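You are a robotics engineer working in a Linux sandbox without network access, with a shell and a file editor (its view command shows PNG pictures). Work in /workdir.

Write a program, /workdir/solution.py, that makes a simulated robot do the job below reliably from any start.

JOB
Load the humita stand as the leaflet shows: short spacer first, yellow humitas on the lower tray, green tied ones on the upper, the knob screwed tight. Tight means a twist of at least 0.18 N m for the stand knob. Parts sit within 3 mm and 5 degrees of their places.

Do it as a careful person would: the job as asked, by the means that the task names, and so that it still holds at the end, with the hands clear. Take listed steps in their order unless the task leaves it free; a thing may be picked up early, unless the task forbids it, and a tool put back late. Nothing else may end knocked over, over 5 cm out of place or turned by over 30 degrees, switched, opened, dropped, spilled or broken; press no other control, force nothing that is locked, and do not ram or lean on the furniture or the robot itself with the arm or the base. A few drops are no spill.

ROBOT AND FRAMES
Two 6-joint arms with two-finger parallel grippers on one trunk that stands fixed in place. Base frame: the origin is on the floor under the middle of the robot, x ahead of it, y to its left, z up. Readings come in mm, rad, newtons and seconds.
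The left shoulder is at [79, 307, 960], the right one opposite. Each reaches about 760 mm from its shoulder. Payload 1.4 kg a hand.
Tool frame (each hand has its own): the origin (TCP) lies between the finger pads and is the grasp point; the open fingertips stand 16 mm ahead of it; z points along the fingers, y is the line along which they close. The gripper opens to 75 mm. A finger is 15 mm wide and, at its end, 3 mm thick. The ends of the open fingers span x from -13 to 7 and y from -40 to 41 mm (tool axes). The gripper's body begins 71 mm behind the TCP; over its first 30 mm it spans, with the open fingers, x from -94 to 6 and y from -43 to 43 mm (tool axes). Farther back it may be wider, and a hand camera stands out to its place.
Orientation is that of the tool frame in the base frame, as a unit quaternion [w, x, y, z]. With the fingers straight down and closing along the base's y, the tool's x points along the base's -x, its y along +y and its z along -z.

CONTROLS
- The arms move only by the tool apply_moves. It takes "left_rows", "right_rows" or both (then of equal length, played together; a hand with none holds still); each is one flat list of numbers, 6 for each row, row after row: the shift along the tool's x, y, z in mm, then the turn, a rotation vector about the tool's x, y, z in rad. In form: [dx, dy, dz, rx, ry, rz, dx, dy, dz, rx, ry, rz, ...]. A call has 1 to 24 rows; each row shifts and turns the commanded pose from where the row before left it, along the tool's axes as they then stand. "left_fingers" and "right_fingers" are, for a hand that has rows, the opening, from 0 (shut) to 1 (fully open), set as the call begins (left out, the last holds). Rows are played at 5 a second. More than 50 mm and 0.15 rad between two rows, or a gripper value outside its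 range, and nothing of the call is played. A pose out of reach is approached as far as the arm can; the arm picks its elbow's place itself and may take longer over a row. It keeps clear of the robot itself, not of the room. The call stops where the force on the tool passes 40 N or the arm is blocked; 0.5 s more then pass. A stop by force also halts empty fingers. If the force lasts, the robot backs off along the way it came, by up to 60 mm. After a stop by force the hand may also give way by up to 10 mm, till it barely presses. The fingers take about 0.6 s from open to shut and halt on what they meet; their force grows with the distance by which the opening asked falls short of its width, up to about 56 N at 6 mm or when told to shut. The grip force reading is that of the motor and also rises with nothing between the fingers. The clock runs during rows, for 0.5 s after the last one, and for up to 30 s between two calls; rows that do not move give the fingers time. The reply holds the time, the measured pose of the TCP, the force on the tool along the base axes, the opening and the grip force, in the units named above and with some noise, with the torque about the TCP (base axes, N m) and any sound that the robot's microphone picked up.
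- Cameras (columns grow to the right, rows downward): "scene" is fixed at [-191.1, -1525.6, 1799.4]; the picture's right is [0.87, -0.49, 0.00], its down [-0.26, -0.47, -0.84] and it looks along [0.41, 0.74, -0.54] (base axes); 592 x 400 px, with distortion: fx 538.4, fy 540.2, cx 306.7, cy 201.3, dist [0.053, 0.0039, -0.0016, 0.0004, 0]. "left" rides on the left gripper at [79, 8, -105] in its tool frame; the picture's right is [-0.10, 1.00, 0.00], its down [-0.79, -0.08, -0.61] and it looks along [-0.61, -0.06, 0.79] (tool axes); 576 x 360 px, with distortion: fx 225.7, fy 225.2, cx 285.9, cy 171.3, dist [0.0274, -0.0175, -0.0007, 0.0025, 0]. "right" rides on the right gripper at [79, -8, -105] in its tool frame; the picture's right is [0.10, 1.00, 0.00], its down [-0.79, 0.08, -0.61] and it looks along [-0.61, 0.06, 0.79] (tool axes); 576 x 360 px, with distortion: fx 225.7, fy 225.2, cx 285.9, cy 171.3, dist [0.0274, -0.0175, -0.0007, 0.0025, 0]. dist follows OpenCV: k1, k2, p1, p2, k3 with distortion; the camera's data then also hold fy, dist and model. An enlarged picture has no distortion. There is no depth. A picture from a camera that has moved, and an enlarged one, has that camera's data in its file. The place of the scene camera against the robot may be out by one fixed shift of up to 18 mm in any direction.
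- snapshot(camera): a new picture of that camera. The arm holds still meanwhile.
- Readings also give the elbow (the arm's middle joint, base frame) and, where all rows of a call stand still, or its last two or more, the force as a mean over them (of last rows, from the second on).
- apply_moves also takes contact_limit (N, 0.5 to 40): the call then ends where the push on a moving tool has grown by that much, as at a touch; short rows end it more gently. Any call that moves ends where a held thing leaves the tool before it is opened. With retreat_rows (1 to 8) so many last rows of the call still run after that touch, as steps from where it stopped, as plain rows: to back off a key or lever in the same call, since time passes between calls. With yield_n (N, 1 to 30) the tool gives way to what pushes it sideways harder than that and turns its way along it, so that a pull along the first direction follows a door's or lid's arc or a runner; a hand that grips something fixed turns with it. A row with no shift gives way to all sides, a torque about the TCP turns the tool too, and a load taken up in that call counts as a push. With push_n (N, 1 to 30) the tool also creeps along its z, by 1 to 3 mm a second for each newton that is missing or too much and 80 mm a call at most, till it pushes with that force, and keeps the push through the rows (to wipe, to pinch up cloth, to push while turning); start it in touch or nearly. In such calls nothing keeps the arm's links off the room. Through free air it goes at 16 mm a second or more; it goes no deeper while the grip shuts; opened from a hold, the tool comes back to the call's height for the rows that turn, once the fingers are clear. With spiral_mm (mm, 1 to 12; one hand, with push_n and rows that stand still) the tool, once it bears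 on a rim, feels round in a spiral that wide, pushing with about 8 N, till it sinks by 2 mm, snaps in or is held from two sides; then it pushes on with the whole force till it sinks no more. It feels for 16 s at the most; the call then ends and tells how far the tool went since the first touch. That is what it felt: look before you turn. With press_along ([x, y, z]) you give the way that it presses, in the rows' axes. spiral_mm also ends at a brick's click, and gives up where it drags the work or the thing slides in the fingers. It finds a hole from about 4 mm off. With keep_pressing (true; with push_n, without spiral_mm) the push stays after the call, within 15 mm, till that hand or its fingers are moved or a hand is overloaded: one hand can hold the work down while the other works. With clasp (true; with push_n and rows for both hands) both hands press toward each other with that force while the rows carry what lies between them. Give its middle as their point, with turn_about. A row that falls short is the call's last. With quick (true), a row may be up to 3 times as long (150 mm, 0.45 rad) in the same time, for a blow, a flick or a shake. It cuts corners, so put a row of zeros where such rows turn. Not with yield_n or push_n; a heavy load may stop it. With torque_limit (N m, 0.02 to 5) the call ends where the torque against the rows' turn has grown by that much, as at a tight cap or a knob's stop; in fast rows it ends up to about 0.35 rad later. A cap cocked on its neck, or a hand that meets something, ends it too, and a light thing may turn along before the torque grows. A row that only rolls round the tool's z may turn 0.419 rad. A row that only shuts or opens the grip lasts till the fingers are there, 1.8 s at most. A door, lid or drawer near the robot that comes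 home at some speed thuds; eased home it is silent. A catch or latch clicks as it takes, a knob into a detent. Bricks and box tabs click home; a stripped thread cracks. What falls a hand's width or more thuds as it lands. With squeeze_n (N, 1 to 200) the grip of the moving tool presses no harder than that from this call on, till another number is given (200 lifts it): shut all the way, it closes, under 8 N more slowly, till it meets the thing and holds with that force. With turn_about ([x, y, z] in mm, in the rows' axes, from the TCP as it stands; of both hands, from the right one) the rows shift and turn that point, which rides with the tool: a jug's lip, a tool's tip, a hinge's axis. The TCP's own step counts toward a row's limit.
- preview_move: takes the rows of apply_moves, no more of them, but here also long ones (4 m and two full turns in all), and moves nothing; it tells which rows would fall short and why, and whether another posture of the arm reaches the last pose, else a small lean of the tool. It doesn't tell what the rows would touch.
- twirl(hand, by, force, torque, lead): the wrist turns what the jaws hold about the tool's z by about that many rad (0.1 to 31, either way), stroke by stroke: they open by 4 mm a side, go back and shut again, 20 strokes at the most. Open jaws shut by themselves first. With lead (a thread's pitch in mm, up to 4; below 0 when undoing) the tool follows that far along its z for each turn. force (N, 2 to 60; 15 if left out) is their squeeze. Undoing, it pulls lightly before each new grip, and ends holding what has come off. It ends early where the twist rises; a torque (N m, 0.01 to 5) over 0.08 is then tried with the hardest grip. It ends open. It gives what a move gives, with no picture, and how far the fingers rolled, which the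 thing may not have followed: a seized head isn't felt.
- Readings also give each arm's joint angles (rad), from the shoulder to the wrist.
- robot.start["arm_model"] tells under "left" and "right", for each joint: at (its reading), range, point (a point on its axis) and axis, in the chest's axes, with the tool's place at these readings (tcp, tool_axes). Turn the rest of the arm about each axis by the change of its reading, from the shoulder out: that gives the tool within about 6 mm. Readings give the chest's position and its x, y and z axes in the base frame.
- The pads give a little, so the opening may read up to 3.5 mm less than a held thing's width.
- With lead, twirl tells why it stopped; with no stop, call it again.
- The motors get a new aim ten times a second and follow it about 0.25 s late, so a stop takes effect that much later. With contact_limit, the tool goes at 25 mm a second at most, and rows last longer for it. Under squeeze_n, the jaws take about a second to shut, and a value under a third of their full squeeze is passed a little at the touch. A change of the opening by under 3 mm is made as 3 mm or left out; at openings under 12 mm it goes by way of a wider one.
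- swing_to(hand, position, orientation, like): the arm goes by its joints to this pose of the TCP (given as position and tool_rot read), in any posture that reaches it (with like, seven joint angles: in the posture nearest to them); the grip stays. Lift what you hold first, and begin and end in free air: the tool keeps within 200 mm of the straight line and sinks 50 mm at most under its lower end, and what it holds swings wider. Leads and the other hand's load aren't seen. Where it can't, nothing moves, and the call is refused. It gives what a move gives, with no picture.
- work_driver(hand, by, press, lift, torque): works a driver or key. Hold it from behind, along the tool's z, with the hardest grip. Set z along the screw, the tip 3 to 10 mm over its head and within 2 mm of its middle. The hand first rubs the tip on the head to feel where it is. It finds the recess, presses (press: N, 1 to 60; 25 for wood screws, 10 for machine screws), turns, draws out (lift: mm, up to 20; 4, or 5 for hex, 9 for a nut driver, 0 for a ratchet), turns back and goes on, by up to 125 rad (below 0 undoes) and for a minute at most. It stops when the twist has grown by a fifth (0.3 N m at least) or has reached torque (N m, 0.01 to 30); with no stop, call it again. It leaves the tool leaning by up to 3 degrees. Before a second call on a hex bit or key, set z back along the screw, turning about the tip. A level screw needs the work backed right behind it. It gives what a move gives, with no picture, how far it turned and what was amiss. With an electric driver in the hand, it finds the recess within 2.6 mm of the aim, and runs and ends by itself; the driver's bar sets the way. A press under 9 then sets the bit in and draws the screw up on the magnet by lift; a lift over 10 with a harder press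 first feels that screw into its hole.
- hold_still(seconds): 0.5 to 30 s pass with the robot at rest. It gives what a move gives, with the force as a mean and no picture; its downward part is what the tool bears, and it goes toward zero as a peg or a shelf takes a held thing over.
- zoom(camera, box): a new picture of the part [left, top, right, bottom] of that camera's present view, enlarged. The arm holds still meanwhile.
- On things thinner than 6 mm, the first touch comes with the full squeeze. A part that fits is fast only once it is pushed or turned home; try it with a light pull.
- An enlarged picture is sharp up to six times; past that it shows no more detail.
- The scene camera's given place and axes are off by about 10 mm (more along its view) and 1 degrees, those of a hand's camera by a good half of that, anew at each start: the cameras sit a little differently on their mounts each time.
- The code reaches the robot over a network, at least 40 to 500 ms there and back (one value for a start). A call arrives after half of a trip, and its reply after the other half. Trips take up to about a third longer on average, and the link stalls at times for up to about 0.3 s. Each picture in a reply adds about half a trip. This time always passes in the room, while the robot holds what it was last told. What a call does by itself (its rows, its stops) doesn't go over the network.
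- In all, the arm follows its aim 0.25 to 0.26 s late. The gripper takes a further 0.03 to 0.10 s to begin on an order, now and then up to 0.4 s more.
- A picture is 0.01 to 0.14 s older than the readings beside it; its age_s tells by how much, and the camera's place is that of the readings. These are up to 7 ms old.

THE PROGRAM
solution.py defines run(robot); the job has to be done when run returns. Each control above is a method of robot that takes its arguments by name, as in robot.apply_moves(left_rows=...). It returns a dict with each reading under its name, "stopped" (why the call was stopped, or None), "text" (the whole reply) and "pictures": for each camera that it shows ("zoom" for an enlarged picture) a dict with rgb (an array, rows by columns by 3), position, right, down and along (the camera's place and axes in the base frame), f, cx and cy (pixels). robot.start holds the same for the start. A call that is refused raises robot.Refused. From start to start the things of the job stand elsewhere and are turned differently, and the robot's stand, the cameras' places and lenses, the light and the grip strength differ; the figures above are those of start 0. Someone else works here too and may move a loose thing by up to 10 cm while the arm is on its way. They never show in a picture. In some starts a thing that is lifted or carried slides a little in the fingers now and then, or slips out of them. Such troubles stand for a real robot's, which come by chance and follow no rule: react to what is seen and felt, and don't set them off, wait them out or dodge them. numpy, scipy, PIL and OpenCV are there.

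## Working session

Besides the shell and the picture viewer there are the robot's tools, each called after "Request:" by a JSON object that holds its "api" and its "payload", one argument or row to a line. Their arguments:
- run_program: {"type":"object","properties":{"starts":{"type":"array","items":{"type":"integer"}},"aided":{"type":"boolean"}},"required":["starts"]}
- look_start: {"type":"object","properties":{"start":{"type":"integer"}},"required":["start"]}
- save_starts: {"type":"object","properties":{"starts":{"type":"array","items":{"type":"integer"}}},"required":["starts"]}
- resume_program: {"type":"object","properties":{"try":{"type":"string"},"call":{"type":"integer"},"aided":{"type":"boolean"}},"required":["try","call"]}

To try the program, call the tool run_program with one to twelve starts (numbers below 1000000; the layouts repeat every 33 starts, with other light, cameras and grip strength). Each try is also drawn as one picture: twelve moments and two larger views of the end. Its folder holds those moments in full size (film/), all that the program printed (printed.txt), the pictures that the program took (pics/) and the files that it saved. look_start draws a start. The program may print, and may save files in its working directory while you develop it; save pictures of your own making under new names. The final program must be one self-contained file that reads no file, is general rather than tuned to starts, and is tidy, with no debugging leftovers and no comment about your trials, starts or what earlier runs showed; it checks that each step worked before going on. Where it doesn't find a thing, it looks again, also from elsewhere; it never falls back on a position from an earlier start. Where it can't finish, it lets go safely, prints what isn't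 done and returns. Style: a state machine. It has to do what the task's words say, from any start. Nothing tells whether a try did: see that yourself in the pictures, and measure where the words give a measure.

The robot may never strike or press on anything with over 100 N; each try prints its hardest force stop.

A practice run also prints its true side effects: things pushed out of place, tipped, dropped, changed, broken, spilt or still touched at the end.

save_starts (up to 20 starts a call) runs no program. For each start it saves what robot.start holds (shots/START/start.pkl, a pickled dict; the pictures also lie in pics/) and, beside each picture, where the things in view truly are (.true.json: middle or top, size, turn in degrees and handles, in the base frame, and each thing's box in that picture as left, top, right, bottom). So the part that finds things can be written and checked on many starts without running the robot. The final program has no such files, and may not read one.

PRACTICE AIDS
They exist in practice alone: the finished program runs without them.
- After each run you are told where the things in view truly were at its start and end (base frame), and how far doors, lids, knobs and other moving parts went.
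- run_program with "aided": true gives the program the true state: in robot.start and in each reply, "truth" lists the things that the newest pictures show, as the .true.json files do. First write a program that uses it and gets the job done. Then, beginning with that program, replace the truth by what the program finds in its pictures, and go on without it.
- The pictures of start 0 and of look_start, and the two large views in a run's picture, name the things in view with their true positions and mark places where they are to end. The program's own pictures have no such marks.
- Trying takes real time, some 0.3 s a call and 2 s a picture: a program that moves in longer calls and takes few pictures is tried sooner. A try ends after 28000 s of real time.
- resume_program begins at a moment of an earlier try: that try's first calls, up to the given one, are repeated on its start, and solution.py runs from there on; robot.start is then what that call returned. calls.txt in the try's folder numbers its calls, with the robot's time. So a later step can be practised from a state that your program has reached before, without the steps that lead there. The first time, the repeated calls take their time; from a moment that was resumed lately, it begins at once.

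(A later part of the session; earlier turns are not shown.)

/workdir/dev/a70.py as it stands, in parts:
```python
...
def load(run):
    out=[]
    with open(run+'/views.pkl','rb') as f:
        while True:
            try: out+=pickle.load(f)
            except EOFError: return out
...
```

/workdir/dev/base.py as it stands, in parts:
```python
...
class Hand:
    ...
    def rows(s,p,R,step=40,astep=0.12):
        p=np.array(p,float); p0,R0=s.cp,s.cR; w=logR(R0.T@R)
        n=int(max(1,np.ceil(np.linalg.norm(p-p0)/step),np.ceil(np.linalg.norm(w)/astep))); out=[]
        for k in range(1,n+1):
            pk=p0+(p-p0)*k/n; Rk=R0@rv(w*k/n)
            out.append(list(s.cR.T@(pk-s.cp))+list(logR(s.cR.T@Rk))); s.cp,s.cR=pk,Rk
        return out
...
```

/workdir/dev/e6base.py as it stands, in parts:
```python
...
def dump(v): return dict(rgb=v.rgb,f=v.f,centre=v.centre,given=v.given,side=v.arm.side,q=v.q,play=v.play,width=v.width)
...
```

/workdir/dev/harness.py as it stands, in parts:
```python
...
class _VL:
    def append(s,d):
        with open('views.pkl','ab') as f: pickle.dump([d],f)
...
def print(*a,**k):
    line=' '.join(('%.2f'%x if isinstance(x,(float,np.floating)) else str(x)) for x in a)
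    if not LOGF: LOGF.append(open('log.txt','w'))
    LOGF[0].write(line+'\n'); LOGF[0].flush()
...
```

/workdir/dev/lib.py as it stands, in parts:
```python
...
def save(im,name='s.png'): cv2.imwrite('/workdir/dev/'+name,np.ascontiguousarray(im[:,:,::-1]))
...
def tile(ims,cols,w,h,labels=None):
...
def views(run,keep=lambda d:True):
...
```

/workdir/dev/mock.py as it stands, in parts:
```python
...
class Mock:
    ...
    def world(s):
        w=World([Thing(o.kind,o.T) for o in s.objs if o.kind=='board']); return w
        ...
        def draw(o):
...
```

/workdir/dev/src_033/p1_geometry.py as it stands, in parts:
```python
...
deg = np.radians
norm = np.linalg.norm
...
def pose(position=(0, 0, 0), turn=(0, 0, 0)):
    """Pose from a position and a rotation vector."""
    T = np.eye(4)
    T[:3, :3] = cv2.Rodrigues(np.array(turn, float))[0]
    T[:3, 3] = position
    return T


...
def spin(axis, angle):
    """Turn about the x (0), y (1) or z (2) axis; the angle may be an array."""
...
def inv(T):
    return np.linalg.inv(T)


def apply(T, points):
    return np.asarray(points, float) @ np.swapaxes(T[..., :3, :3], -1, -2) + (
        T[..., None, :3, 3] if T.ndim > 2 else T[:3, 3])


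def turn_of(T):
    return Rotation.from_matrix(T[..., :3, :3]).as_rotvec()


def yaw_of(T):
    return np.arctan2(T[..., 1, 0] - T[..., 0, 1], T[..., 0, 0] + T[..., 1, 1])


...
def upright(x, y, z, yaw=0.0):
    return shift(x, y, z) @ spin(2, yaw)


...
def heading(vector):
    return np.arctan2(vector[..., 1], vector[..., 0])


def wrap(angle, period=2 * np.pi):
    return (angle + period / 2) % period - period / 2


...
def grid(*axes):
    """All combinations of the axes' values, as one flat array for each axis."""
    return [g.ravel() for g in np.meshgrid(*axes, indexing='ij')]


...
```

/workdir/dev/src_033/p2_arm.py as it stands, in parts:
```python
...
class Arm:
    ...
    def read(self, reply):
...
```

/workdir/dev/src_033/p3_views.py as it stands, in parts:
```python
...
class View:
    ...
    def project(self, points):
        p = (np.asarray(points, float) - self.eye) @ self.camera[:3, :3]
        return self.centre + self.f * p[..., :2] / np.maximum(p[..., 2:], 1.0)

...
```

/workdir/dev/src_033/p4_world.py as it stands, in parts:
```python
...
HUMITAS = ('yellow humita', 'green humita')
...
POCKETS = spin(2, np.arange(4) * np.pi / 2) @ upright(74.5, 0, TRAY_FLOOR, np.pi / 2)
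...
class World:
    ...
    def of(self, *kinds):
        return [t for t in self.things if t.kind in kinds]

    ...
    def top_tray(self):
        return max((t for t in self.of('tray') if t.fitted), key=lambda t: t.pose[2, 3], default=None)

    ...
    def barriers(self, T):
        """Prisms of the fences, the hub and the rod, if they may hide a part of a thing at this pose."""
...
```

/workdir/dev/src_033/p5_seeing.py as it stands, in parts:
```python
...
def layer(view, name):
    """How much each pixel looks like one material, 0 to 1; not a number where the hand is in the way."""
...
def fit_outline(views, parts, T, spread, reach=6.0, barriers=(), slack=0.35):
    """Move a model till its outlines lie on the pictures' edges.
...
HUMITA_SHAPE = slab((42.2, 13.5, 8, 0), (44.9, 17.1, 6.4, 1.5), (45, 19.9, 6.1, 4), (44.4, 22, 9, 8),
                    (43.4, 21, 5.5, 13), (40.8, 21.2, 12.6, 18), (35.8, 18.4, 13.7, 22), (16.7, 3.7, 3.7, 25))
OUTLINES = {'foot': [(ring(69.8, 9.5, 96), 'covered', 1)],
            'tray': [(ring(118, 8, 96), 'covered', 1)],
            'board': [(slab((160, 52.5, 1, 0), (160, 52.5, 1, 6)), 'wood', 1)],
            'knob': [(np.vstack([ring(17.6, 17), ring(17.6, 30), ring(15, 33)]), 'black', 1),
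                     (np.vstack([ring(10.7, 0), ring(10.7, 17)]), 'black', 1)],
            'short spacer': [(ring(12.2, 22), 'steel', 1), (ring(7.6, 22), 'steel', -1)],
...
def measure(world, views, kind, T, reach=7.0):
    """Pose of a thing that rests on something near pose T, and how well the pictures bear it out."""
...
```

```bash
cd /workdir; cat > dev/a75.py <<'E'
exec(open('/workdir/dev/lib.py').read())
import os
if not os.path.exists('/tmp/pock.pkl'):
    ALL=[]
    for run in sorted(glob.glob('runs/028_*')+glob.glob('runs/029_*')+glob.glob('runs/034_*')):
        if not os.path.exists(run+'/views.pkl'): continue
        for v in views(run[5:],lambda d:d['who'][0]=='remeasure' and 'misplacement' in d['who'] and d['truth']):
            v.run=run[5:]; tray=v.world.top_tray()
            hs=[t for t in v.world.of(*HUMITAS) if t.pose[2,3]>tray.pose[2,3]-5]
            v.h=min(hs,key=lambda t:norm(v.project(apply(t.pose,(0,0,12)))-v.size/2))
            tt=[t for t in v.truth if t['name']=='steamer tray' and abs(t['centre'][2]-15-tray.pose[2,3])<8 and norm(t['centre'][:2]-tray.xy)<40]
            if not tt: continue
            off=np.array(tt[0]['centre'][:2])-tray.xy
            th=[t for t in v.truth if 'humita' in t['name'] and 'board' not in t['name'] and norm(t['centre'][:2]-off-v.h.xy)<25 and abs(t['centre'][2]-12-v.h.pose[2,3])<15]
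            if not th: continue
            v.th,v.tt=th[0],tt[0]; v.truth=None; ALL.append(v)
    pickle.dump(ALL,open('/tmp/pock.pkl','wb'))
ALL=pickle.load(open('/tmp/pock.pkl','rb'))
def truth(v):
    T=upright(*v.tt['centre'][:2],0,deg(v.tt['yaw'])); H=upright(*v.th['centre'][:2],0,deg(v.th['yaw']))
    X=min(inv(T@POCKETS)@H,key=lambda X:norm(X[:2,3])); return X[0,3],X[1,3],v.th['centre'][2]-v.tt['centre'][2],v.th.get('tilt') or 0
if __name__=='__main__':
    print(len(ALL),collections.Counter((truth(v)[2],truth(v)[3]) for v in ALL))
    for v in ALL:
        t=truth(v)
        if t[2]>1.5 or t[3]>2: print(v.run,v.n,v.arm.side[0],v.h.kind[0],np.round(t,1),'elev %.0f'%np.degrees(np.arcsin((v.eye-v.h.pose[:3,3])[2]/norm(v.eye-v.h.pose[:3,3]))))
E
python dev/a75.py
```

```text
523 Counter({(0.0, 0): 324, (-1.0, 2): 57, (1.0, 0): 36, (-3.0, 3): 29, (0.0, 1): 19, (-1.0, 1): 19, (-2.0, 2): 18, (-2.0, 3): 7, (5.0, 5): 5, (4.0, 5): 4, (0.0, 2): 1, (-1.0, 3): 1, (3.0, 5): 1, (3.0, 6): 1, (3.0, 7): 1})
029_start19 673 l y [-2.4  0.7  4.   5. ] elev 52
029_start19 803 r g [ 0.4  1.3 -3.   3. ] elev 62
029_start19 831 r g [-1.4  0.6 -3.   3. ] elev 62
029_start20 522 r g [-3.2 -0.9 -3.   3. ] elev 43
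029_start20 525 r g [-3.2 -0.9 -3.   3. ] elev 44
029_start20 555 r g [ 0.3  0.2 -3.   3. ] elev 43
029_start21 286 r y [ 0.6  1.2 -3.   3. ] elev 62
029_start21 289 r y [ 0.6  1.2 -3.   3. ] elev 61
029_start21 654 r g [ 2.8  0.1 -2.   3. ] elev 52
029_start23 461 r g [-0.6 -0.2 -2.   3. ] elev 43
029_start23 500 r g [ 2.8  0.9 -3.   3. ] elev 43
029_start25 559 r g [-0.8 -0.  -3.   3. ] elev 53
029_start25 585 l g [-0.2  2.1 -3.   3. ] elev 52
029_start25 588 l g [-0.2  2.1 -3.   3. ] elev 52
029_start26 330 r y [ 0.6 -0.2 -2.   3. ] elev 51
029_start27 512 r g [-0.5  0.2 -3.   3. ] elev 43
029_start27 549 l g [-2.5 -0.  -3.   3. ] elev 52
029_start27 552 l g [-2.5 -0.  -3.   3. ] elev 52
029_start28 381 l y [-5.1  4.   5.   5. ] elev 33
029_start28 384 l y [-5.1  4.   5.   5. ] elev 43
029_start29 466 r g [ 0.4 -1.2 -3.   3. ] elev 53
029_start29 496 r g [ 0.7 -0.2 -3.   3. ] elev 52
029_start30 545 r g [-0.8  0.2 -3.   3. ] elev 43
029_start30 574 l g [ 0.1  0.5 -3.   3. ] elev 43
029_start31 537 r g [ 0.6  1.8 -3.   3. ] elev 43
029_start31 568 r g [ 0.2  1.4 -3.   3. ] elev 43
029_start4 557 r g [-1.3  0.3 -3.   3. ] elev 43
029_start4 590 l g [-1.6  1.3 -3.   3. ] elev 43
029_start4 593 l g [-1.6  1.3 -3.   3. ] elev 42
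034_start66 394 r y [-0.5 -0.7 -3.   3. ] elev 71
034_start66 498 l y [-1.  -1.6  4.   5. ] elev 42
034_start66 508 r y [-1.  -1.6  4.   5. ] elev 62
034_start66 511 r y [-1.  -1.6  4.   5. ] elev 62
034_start66 622 r g [ 0.8 -0.3 -3.   3. ] elev 62
034_start67 480 r g [-0.3 -1.2 -2.   3. ] elev 43
034_start70 812 r g [-0.   0.3 -3.   3. ] elev 42
034_start71 607 r g [-1.  0. -3.  3.] elev 53
034_start71 610 r g [-1.  0. -3.  3.] elev 52
034_start72 739 r g [ 1.4 -0.1 -1.   3. ] elev 43
034_start73 570 r g [-0.6  0.5 -2.   3. ] elev 61
034_start81 639 r g [ 0.8  0.3 -3.   3. ] elev 62
034_start90 378 l y [ 0.7 -0.7 -2.   3. ] elev 33
034_start90 381 l y [ 0.7 -0.7 -2.   3. ] elev 34
034_start90 1340 r g [ 4.2 -1.9  3.   5. ] elev 33
034_start90 1411 r g [4.3 3.7 3.  6. ] elev 41
034_start90 1438 l g [4.3 0.9 3.  7. ] elev 34
034_start90 1544 r g [3.  1.4 5.  5. ] elev 41
034_start90 1595 l g [-3.8 -0.1  5.   5. ] elev 22
034_start90 1598 l g [-3.8 -0.1  5.   5. ] elev 22
```

```bash
cd /workdir; cat > dev/a76.py <<'E'
exec(open('/workdir/dev/a75.py').read().split("if __name__")[0])
R=[]
for v in ALL:
    tray=v.world.top_tray(); t=truth(v)
    T,bo=measure(v.world,[v],v.h.kind,v.h.pose,5.0)
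    P=min(tray.pose@POCKETS,key=lambda P:norm(P[:2,3]-T[:2,3]))
    T=T@spin(2,np.pi*(abs(wrap(yaw_of(T)-yaw_of(P)))>2))
    T2,bo2,vis=fit_outline([v],OUTLINES[v.h.kind],T,[6,6,5,0.15,0.12,0.1],3.0,v.world.barriers(T))
    e=apply(inv(P),v.eye); row=[t[2]>2,*t,np.degrees(np.arcsin(e[2]/norm(e))),np.degrees(heading(e))]
    for F in (T,T2):
        X=inv(P)@F; row+=[*X[:3,3],*np.degrees(turn_of(X))[:2]]
    R.append(row+[bo2,vis]); v.layers={}
    if row[0]: print(v.run,v.n,np.round(row[1:],1).tolist())
R=np.array(R); np.save('/tmp/R.npy',R); S=R[R[:,0]==0]
for k in range(7,17): print(k,np.round(np.percentile(S[:,k],[0,1,5,50,95,99,100]),1))
E
time python dev/a76.py
```

```text
029_start19 673 [-2.4, 0.7, 4.0, 5.0, 51.9, -122.1, -2.7, 3.4, -0.0, 0.9, 0.7, -2.7, 3.3, 0.1, 1.0, 1.4]
029_start28 381 [-5.1, 4.0, 5.0, 5.0, 33.1, 154.4, -2.8, -1.2, -0.1, 2.9, 1.9, -3.5, -0.6, 0.3, 4.0, 2.3]
029_start28 384 [-5.1, 4.0, 5.0, 5.0, 42.6, 138.6, -3.7, -0.0, -0.2, 3.6, 0.9, -3.6, -0.1, -0.2, 3.7, 1.0]
034_start66 498 [-1.0, -1.6, 4.0, 5.0, 42.2, -176.2, 0.3, 0.2, 0.6, 0.9, 2.5, -1.3, 0.0, 2.1, 0.7, 3.7]
034_start66 508 [-1.0, -1.6, 4.0, 5.0, 61.9, -99.3, -1.9, 1.4, 0.4, 1.1, 2.5, -2.8, -0.7, 3.4, -1.6, 4.5]
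034_start66 511 [-1.0, -1.6, 4.0, 5.0, 61.8, -130.6, -1.9, 1.4, 0.3, -0.1, 0.7, -2.5, -0.9, 3.9, -4.3, 1.4]
034_start90 1340 [4.2, -1.9, 3.0, 5.0, 31.4, 127.6, 6.4, -8.1, 0.0, -2.9, -2.1, 6.7, -8.4, -0.0, -3.5, -2.9]
034_start90 1411 [4.3, 3.7, 3.0, 6.0, 38.5, 49.9, 4.8, -0.9, 0.6, -3.4, -0.1, 6.0, 1.6, 2.9, -2.5, -2.5]
034_start90 1438 [4.3, 0.9, 3.0, 7.0, 32.8, -5.1, 0.4, 0.9, 0.5, -0.4, -1.3, 5.5, 0.9, 4.0, -0.7, -3.8]
034_start90 1544 [3.0, 1.4, 5.0, 5.0, 40.8, 48.1, 2.9, -3.7, 0.3, -3.6, -0.3, 4.4, -0.6, 2.9, -0.8, -1.7]
034_start90 1595 [-3.8, -0.1, 5.0, 5.0, 22.4, -6.4, 0.2, -0.1, -0.4, 3.5, -3.4, -0.0, 0.1, -0.4, 4.5, -3.7]
034_start90 1598 [-3.8, -0.1, 5.0, 5.0, 22.2, -6.4, -0.0, -0.1, -0.3, 3.8, -3.4, -0.6, 0.1, -0.5, 4.6, -3.5]
7 [-3.2 -2.7 -2.2 -0.3  1.9  2.8  3.9]
8 [-2.9 -2.3 -1.7  0.1  1.8  2.4 15.4]
9 [-1.  -0.9 -0.6 -0.   0.5  0.8  0.9]
10 [-10.3  -9.   -7.3   0.3   5.3   7.8   8.8]
11 [-2.4 -2.1 -1.8  0.1  1.7  2.2  2.3]
12 [-6.6 -4.2 -2.6 -0.3  2.1  2.9  4.8]
13 [-3.6 -2.5 -1.9  0.1  2.3  3.6 14.6]
14 [-4.7 -3.4 -2.6  0.   2.7  4.   6.6]
15 [-10.7  -9.3  -7.1   0.5   5.7   8.8   9.8]
16 [-5.  -3.2 -2.4  0.2  2.7  3.6  6.1]
real	0m21.133s
user	0m18.645s
sys	0m2.493s
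```

```bash
cd /workdir; cat > dev/a77.py <<'E'
exec(open('/workdir/dev/a75.py').read().split("if __name__")[0])
import matplotlib; matplotlib.use('Agg'); import matplotlib.pyplot as plt
R=np.load('/tmp/R.npy'); rows=[]
for v,r in zip(ALL,R):
    T=upright(0,0,0,deg(v.tt['yaw'])); 
    tray=v.world.top_tray(); P=min(tray.pose@POCKETS,key=lambda P:norm(P[:2,3]-v.h.xy))
    s=np.sign(np.cos(deg(v.th['yaw'])-yaw_of(P)))
    rows.append((v.h.kind[0]=='y',(r[6]+180*(s<0)+180)%360-180,r[5],s*r[15],s*r[16],r[14],r[0],s*(r[7]-r[1]),s*(r[8]-r[2])))
A=np.array(rows,float); f,ax=plt.subplots(5,2,figsize=(13,10))
for j,y in enumerate((1,0)):
    for i,(k,n) in enumerate(((3,'roll'),(4,'pitch'),(5,'z'),(7,'dx'),(8,'dy'))):
        m=(A[:,0]==y)&(A[:,6]==0); ax[i,j].scatter(A[m,1],A[m,k],c=A[m,2],s=9,cmap='jet',vmin=20,vmax=75); m=(A[:,0]==y)&(A[:,6]==1); ax[i,j].scatter(A[m,1],A[m,k],c='k',marker='x'); ax[i,j].set_ylabel(n); ax[i,j].grid()
plt.tight_layout(); plt.savefig('dev/s.png',dpi=90)
E
python dev/a77.py
```

```text
Traceback (most recent call last):
  File "/workdir/dev/a77.py", line 2, in <module>
    import matplotlib; matplotlib.use('Agg'); import matplotlib.pyplot as plt
    ^^^^^^^^^^^^^^^^^
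ModuleNotFoundError: No module named 'matplotlib'
```

View /workdir/dev/s.png

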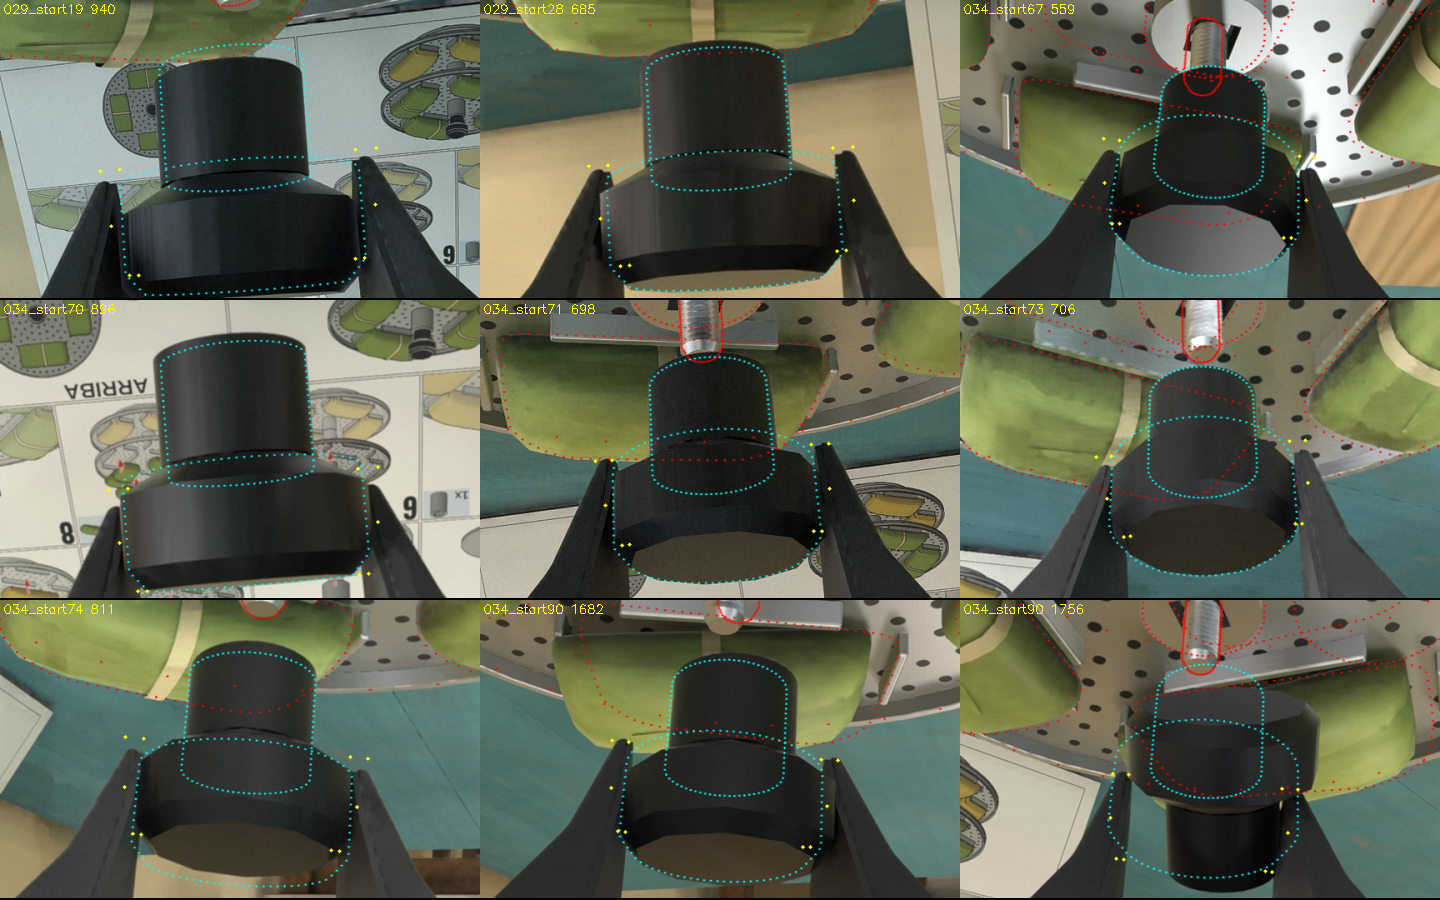

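```bash
cd /workdir; cat >> dev/lib.py <<'E'
def scatter(x,y,c,big,xr,yr,name,w=600,h=170):
    im=np.full((h,w,3),255,'u1'); P=lambda a,b:(int((a-xr[0])/(xr[1]-xr[0])*w),int((yr[1]-b)/(yr[1]-yr[0])*h))
    cv2.line(im,P(xr[0],0),P(xr[1],0),(0,0,0)); cv2.rectangle(im,(0,0),(w-1,h-1),(0,0,0))
    for a,b,k,g in zip(x,y,c,big):
        col=cv2.applyColorMap(np.uint8([[np.clip(k,0,1)*255]]),cv2.COLORMAP_JET)[0,0][::-1].tolist()
        cv2.drawMarker(im,P(a,b),(0,0,0),cv2.MARKER_TILTED_CROSS,10,2) if g else cv2.circle(im,P(a,b),2,col,-1)
    cv2.putText(im,'%s %s'%(name,yr),(3,13),0,.45,(0,0,0)); return im
E
python - <<'E'
s=open('/workdir/dev/a77.py').read()
s=s.replace("import matplotlib; matplotlib.use('Agg'); import matplotlib.pyplot as plt\n","")
s=s[:s.index("A=np.array")]+'''A=np.array(rows,float); ims=[]
for k,n,r in ((3,'roll',11),(4,'pitch',6),(5,'z',6),(7,'dx',5),(8,'dy',5)):
    for y in (1,0):
        m=A[:,0]==y; ims.append(scatter(A[m,1],A[m,k],(A[m,2]-20)/55,A[m,6],(-180,180),(-r,r),n))
save(tile(ims,2,600,170))
'''
open('/workdir/dev/a77.py','w').write(s)
E
python dev/a77.py
```

```text
(no output)
```

View /workdir/dev/s.png

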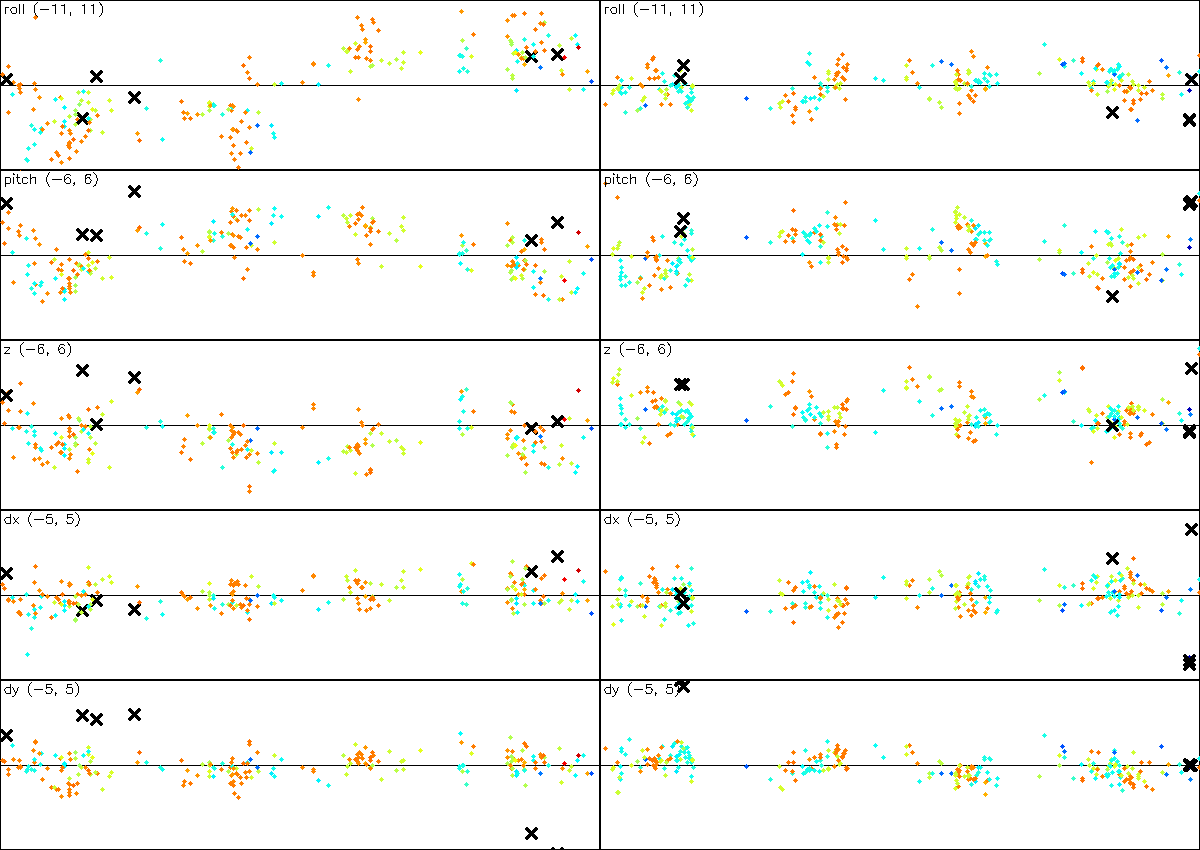

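```bash
cd /workdir; cat > dev/a78.py <<'E'
exec(open('/workdir/dev/a75.py').read().split("if __name__")[0])
sel=[v for v in ALL if (v.run[-2:],v.n) in (('66',498),('66',508),('66',511),('19',673),('90',1544),('90',1595),('66',502),('66',505),('66',514))]
ims=[]
for v in sel:
    T,bo=measure(v.world,[v],v.h.kind,v.h.pose,5.0)
    ims.append(draw(v,T,[HUMITA_SHAPE]))
save(tile(ims,3,480,300,[f'{v.run} {v.n} {np.round(truth(v),1)}' for v in sel]))
E
python dev/a78.py
```

```text
(no output)
```

View /workdir/dev/s.png

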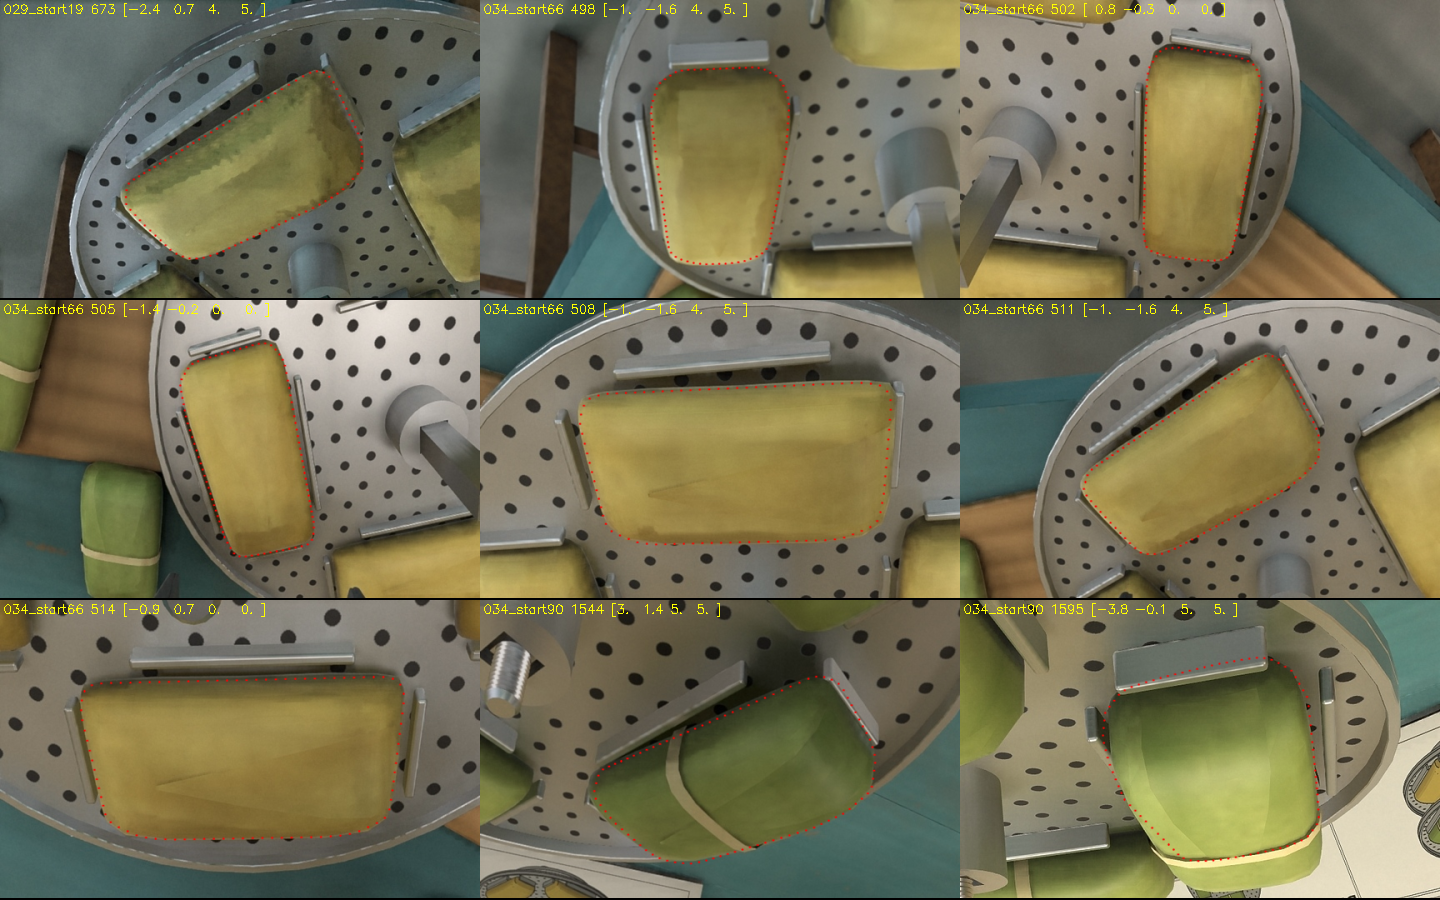

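```bash
cd /workdir; cat > dev/a79.py <<'E'
exec(open('/workdir/dev/a75.py').read().split("if __name__")[0])
R=np.load('/tmp/R.npy'); G=collections.defaultdict(list)
for v,r in zip(ALL,R):
    tray=v.world.top_tray(); k=int(np.argmin([norm(P[:2,3]-v.h.xy) for P in tray.pose@POCKETS])); P=tray.pose@POCKETS[k]
    e=apply(inv(P),v.eye)-(0,0,12)
    G[v.run,v.h.kind,k,tuple(v.th['centre'][:2]),v.th['yaw']].append((r[7:9],-e[:2]/e[2],r[0],v.n,r[5]))
out=[]
for key,g in G.items():
    for a,b in itertools.combinations(g,2):
        d=a[1]-b[1]; z=(a[0]-b[0])@d/(d@d); out.append((norm(d),z,a[2],key[1][0]=='y',min(a[4],b[4]),norm(a[0]-b[0])))
        if a[2]: print(key,a[3],b[3],np.round(out[-1],1))
O=np.array(out,float)
for lo,hi in ((0.3,0.5),(0.5,0.7),(0.7,1),(1,3)):
    for y in (1,0):
        m=(O[:,0]>lo)&(O[:,0]<hi)&(O[:,2]==0)&(O[:,3]==y); print(lo,y,m.sum(),np.round(np.sort(O[m,1]),1) if m.sum()<25 else (O[m,1].mean().round(1),O[m,1].std().round(1),O[m,1].max().round(1)))
S=R[R[:,0]==0]
for lo,hi in ((15,30),(30,38),(38,48),(48,57),(57,80)):
    m=(S[:,5]>lo)&(S[:,5]<hi); e=S[m,7:9]-S[m,1:3]; u=np.c_[np.cos(deg(S[m,6])),np.sin(deg(S[m,6]))]
    print(lo,m.sum(),'toward eye',np.median((e*u).sum(1)).round(2),'rms',np.sqrt(np.median(e**2,0)/0.455).round(2))
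E
python dev/a79.py
```

```text
('029_start28', 'yellow humita', 3, (515.0, -169.0), -24.0) 381 384 [ 0.7  1.2  1.   1.  33.1  1.4]
('034_start66', 'yellow humita', 3, (379.0, -191.0), -61.0) 498 508 [ 1.2  2.1  1.   1.  42.2  2.5]
('034_start66', 'yellow humita', 3, (379.0, -191.0), -61.0) 498 511 [ 0.9  2.8  1.   1.  42.2  2.5]
('034_start66', 'yellow humita', 3, (379.0, -191.0), -61.0) 508 511 [ 0.3 -0.1  1.   1.  61.8  0.1]
('034_start90', 'green humita', 1, (642.0, -46.0), -24.0) 1595 1598 [ 0.   9.1  1.   0.  22.2  0.2]
0.3 1 20 [-6.5 -6.2 -5.1 -5.  -3.7 -3.6 -3.2 -2.7 -2.5 -1.3 -1.3 -0.9 -0.6 -0.6 -0.4  0.1  0.9  1.   1.2  1.3]
0.3 0 51 (np.float64(-0.1), np.float64(4.0), np.float64(4.1))
0.5 1 20 [-2.2 -1.4 -1.3 -1.1 -1.  -0.9 -0.6 -0.6 -0.5 -0.4 -0.1 -0.   0.1  0.5  0.6  0.6  0.7  1.2  1.2  1.3]
0.5 0 13 [-2.  -1.6 -0.8 -0.4 -0.2 -0.   0.1  0.4  0.4  0.7  0.8  1.5  2.3]
0.7 1 14 [-1.3 -1.2 -1.2 -0.7 -0.6 -0.4 -0.3 -0.3 -0.1 -0.1  0.4  0.7  0.7  0.9]
0.7 0 10 [-0.9 -0.4  0.3  0.4  0.6  0.6  0.7  1.   1.1  1.3]
1 1 6 [-0.7 -0.3 -0.2 -0.1 -0.1  0.2]
1 0 30 (np.float64(0.4), np.float64(1.3), np.float64(6.7))
15 1 toward eye 3.63 rms [5.44 0.17]
30 15 toward eye 0.25 rms [0.79 0.78]
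38 148 toward eye -0.01 rms [0.85 0.63]
48 139 toward eye 0.14 rms [0.85 0.64]
57 208 toward eye -0.19 rms [0.8  0.74]
```

```bash
cd /workdir; sed -n 1,75p src/p3*; cat > dev/a80.py <<'E'
exec(open('/workdir/dev/a75.py').read().split("if __name__")[0])
G=collections.defaultdict(list)
for v in ALL:
    tray=v.world.top_tray(); k=int(np.argmin([norm(P[:2,3]-v.h.xy) for P in tray.pose@POCKETS])); v.P=P=tray.pose@POCKETS[k]
    e=apply(inv(P),v.eye)-(0,0,12); v.par=-e[:2]/e[2]
    G[v.run,v.h.kind,k,tuple(v.th['centre'][:2]),v.th['yaw']].append(v)
out=[]
for key,g in G.items():
    for a,b in itertools.combinations(g,2):
        base=norm(a.par-b.par)
        if base<0.5 or (a.P[:2,0]@b.P[:2,0])<0.9: continue
        T,bo=measure(a.world,[a],a.h.kind,a.h.pose,5.0)
        layer(b,'bare'); c=copy.copy(b); c.camera=a.P@inv(b.P)@b.camera; c.eye=c.camera[:3,3]
        row=[base,truth(a)[2]>2,key[1][0]=='y']
        for sp in ([4,4,5,0.03,0.12,0.1],[4,4,5,0.15,0.12,0.1]):
            F=T
            for reach in (5.0,3.0):
                F=upright(*F[:3,3],yaw_of(F)) if reach>4 else F
                F,bo,vis=fit_outline([a,c],OUTLINES[a.h.kind],F,sp,reach,a.world.barriers(T))
            X=inv(a.P)@F; row+=[X[2,3],np.degrees(np.arcsin(X[2,0])),np.degrees(np.arcsin(X[2,1])),X[2,3]+45*abs(X[2,0])]
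        row+=list(X[:2,3]-truth(a)[:2])
        out.append(row); a.layers={}; b.layers={}
        if row[1] or row[6]>3.5: print(key[0],a.n,b.n,np.round(row,1).tolist())
O=np.array(out,float)
for lo,hi in ((0.5,0.7),(0.7,1),(1,3)):
    for y in (1,0):
        m=(O[:,0]>lo)&(O[:,0]<hi)&(O[:,1]==0)&(O[:,2]==y); print(lo,y,m.sum(),O[m,3:].mean(0).round(1),O[m,3:].std(0).round(1))
E
python dev/a80.py
```

```text
# ---------------------------------------------------------------- pictures

HAND_PICTURE = (576, 360)


class View:
    """One undistorted picture, with the arm's state when it was taken."""

    def __init__(self, picture, arm=None):
        self.rgb = np.asarray(picture['rgb'])
        self.f, self.centre = picture['f'], np.array([picture['cx'], picture['cy']])
        self.size = np.array(self.rgb.shape[1::-1])
        self.arm, self.layers, self.screens = arm, {}, []       # screens: convex clouds that bar the view
        self.given = shift(*picture['position'])
        U, _, V = np.linalg.svd(np.array([picture['right'], picture['down'], picture['along']]).T)
        self.given[:3, :3] = U @ V
        if arm:
            self.q = inverse(arm.side, self.given @ inv(CAMERA_MOUNT[arm.side]))
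            self.play = np.clip(arm.play + (self.q - arm.q) / 0.004, -1, 1)
            self.width = arm.width
        self.update()

    def update(self):
        """Take over the arm's newest calibration."""
        if self.arm:
            self.tool = self.arm.cal.tool(self.q, self.play)
            self.camera = self.tool @ self.arm.cal.mount
        else:
            self.camera = self.given
        self.eye = self.camera[:3, 3]

    def depth(self, points):
        return (np.asarray(points, float) - self.eye) @ self.camera[:3, 2]

    def project(self, points):
        p = (np.asarray(points, float) - self.eye) @ self.camera[:3, :3]
        return self.centre + self.f * p[..., :2] / np.maximum(p[..., 2:], 1.0)

    def sharpness(self, points):
        """Pixels a millimetre on level ground at these points."""
        far = norm(points - self.eye, axis=-1)
        return self.f / far * np.sqrt(np.abs(self.eye[2] - points[..., 2]) / far)

    def pitched(self, T, angle):
        """The pose in which a thing that shows at T on the table would appear, were the camera pitched by an angle."""
        true = self.camera @ spin(0, angle)
        ray = true[:3, :3] @ apply(inv(self.camera), T[:3, 3])
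        return self.camera @ inv(true) @ upright(*self.eye + ray * (TABLE - self.eye[2]) / ray[2], yaw_of(T))

    def flatten(self, image, plane, xs, ys, fill=0):
        """The image as it lies on the z = 0 plane of a pose; rows are ys, columns xs."""
        X, Y = np.meshgrid(xs, ys)
        uv = self.project(apply(plane, np.stack([X, Y, 0 * X], -1))).astype('f4')
        return cv2.remap(image, uv[..., 0], uv[..., 1], cv2.INTER_LINEAR, borderValue=fill)


def photograph(arm, points=None):
    """A picture from the hand's camera, enlarged round the given points."""
    size = np.array(HAND_PICTURE)
    centre, half = size / 2, size / 2
    if points is not None:
        lens = arm.robot.start['pictures'][arm.side]
        p = apply(inv(arm.tool @ arm.cal.mount), points)
        uv = np.clip(lens['f'] * p[:, :2] / np.maximum(p[:, 2:], 1) + (lens['cx'], lens['cy']), 0, size)
        half = size / 2 * np.clip((np.ptp(uv, axis=0) / size).max(), 1 / 6, 1)
        centre = np.clip((uv.min(0) + uv.max(0)) / 2, half, size - half)
    box = np.round(np.r_[centre - half, centre + half]).astype(int)
    return View(arm.robot.zoom(camera=arm.side, box=box.tolist())['pictures']['zoom'], arm)


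# ---------------------------------------------------------------- the trays' holes as a marker

TABLE = 740.0
TRAY_FLOOR = 3.3
HOLES = np.vstack([ring(12.0 * k, TRAY_FLOOR, n) for k, n in enumerate((12, 16, 24, 28, 36, 40, 48, 56), 2)])
029_start28 381 384 [0.7, 1.0, 1.0, 0.2, -2.4, 2.0, 2.1, 1.4, -2.7, 4.5, 3.5, 0.1, -2.5]
034_start66 498 508 [1.2, 1.0, 1.0, 3.3, 4.6, 0.6, 6.9, 3.3, 4.6, 0.8, 6.9, -1.8, 1.1]
034_start66 498 511 [0.9, 1.0, 1.0, 3.4, 4.6, 1.0, 7.0, 3.3, 4.2, 2.6, 6.6, -2.1, 1.0]
034_start90 1303 1306 [1.4, 0.0, 0.0, 4.7, 0.4, -2.9, 5.0, 4.8, 0.4, -2.7, 5.1, -0.5, 12.0]
0.5 1 20 [-0.8 -0.2  0.9  0.1 -0.3 -0.   3.6  0.5  0.3 -0.1] [0.9 1.3 1.4 0.8 0.8 1.1 3.6 0.9 0.9 0.9]
0.5 0 13 [ 0.4  0.1  0.2  1.1  0.4  0.1  0.1  1.2 -0.3 -0.1] [0.9 1.2 0.9 1.  0.8 1.2 1.2 1.  1.3 0.6]
0.7 1 14 [-0.5  0.3 -1.2  0.1 -0.3  0.3 -2.7  0.3  0.2 -0.1] [0.7 1.  1.7 0.9 0.7 0.8 3.7 0.8 0.9 0.7]
0.7 0 10 [0.3 0.  0.5 0.8 0.4 0.  0.7 0.8 0.2 0.4] [0.3 0.7 0.9 0.5 0.3 0.6 1.4 0.5 0.6 0.5]
1 1 6 [-0.8  0.2 -0.4 -0.1 -0.9 -0.3 -1.4 -0.   0.1 -0.4] [0.5 1.  1.8 0.5 0.5 1.2 5.8 0.8 1.2 0.1]
1 0 30 [ 0.7  0.1 -0.1  1.2  0.8  0.1 -0.2  1.3  0.3  0.4] [0.9 0.8 0.9 0.9 0.9 0.8 1.5 0.9 0.7 2.2]
```

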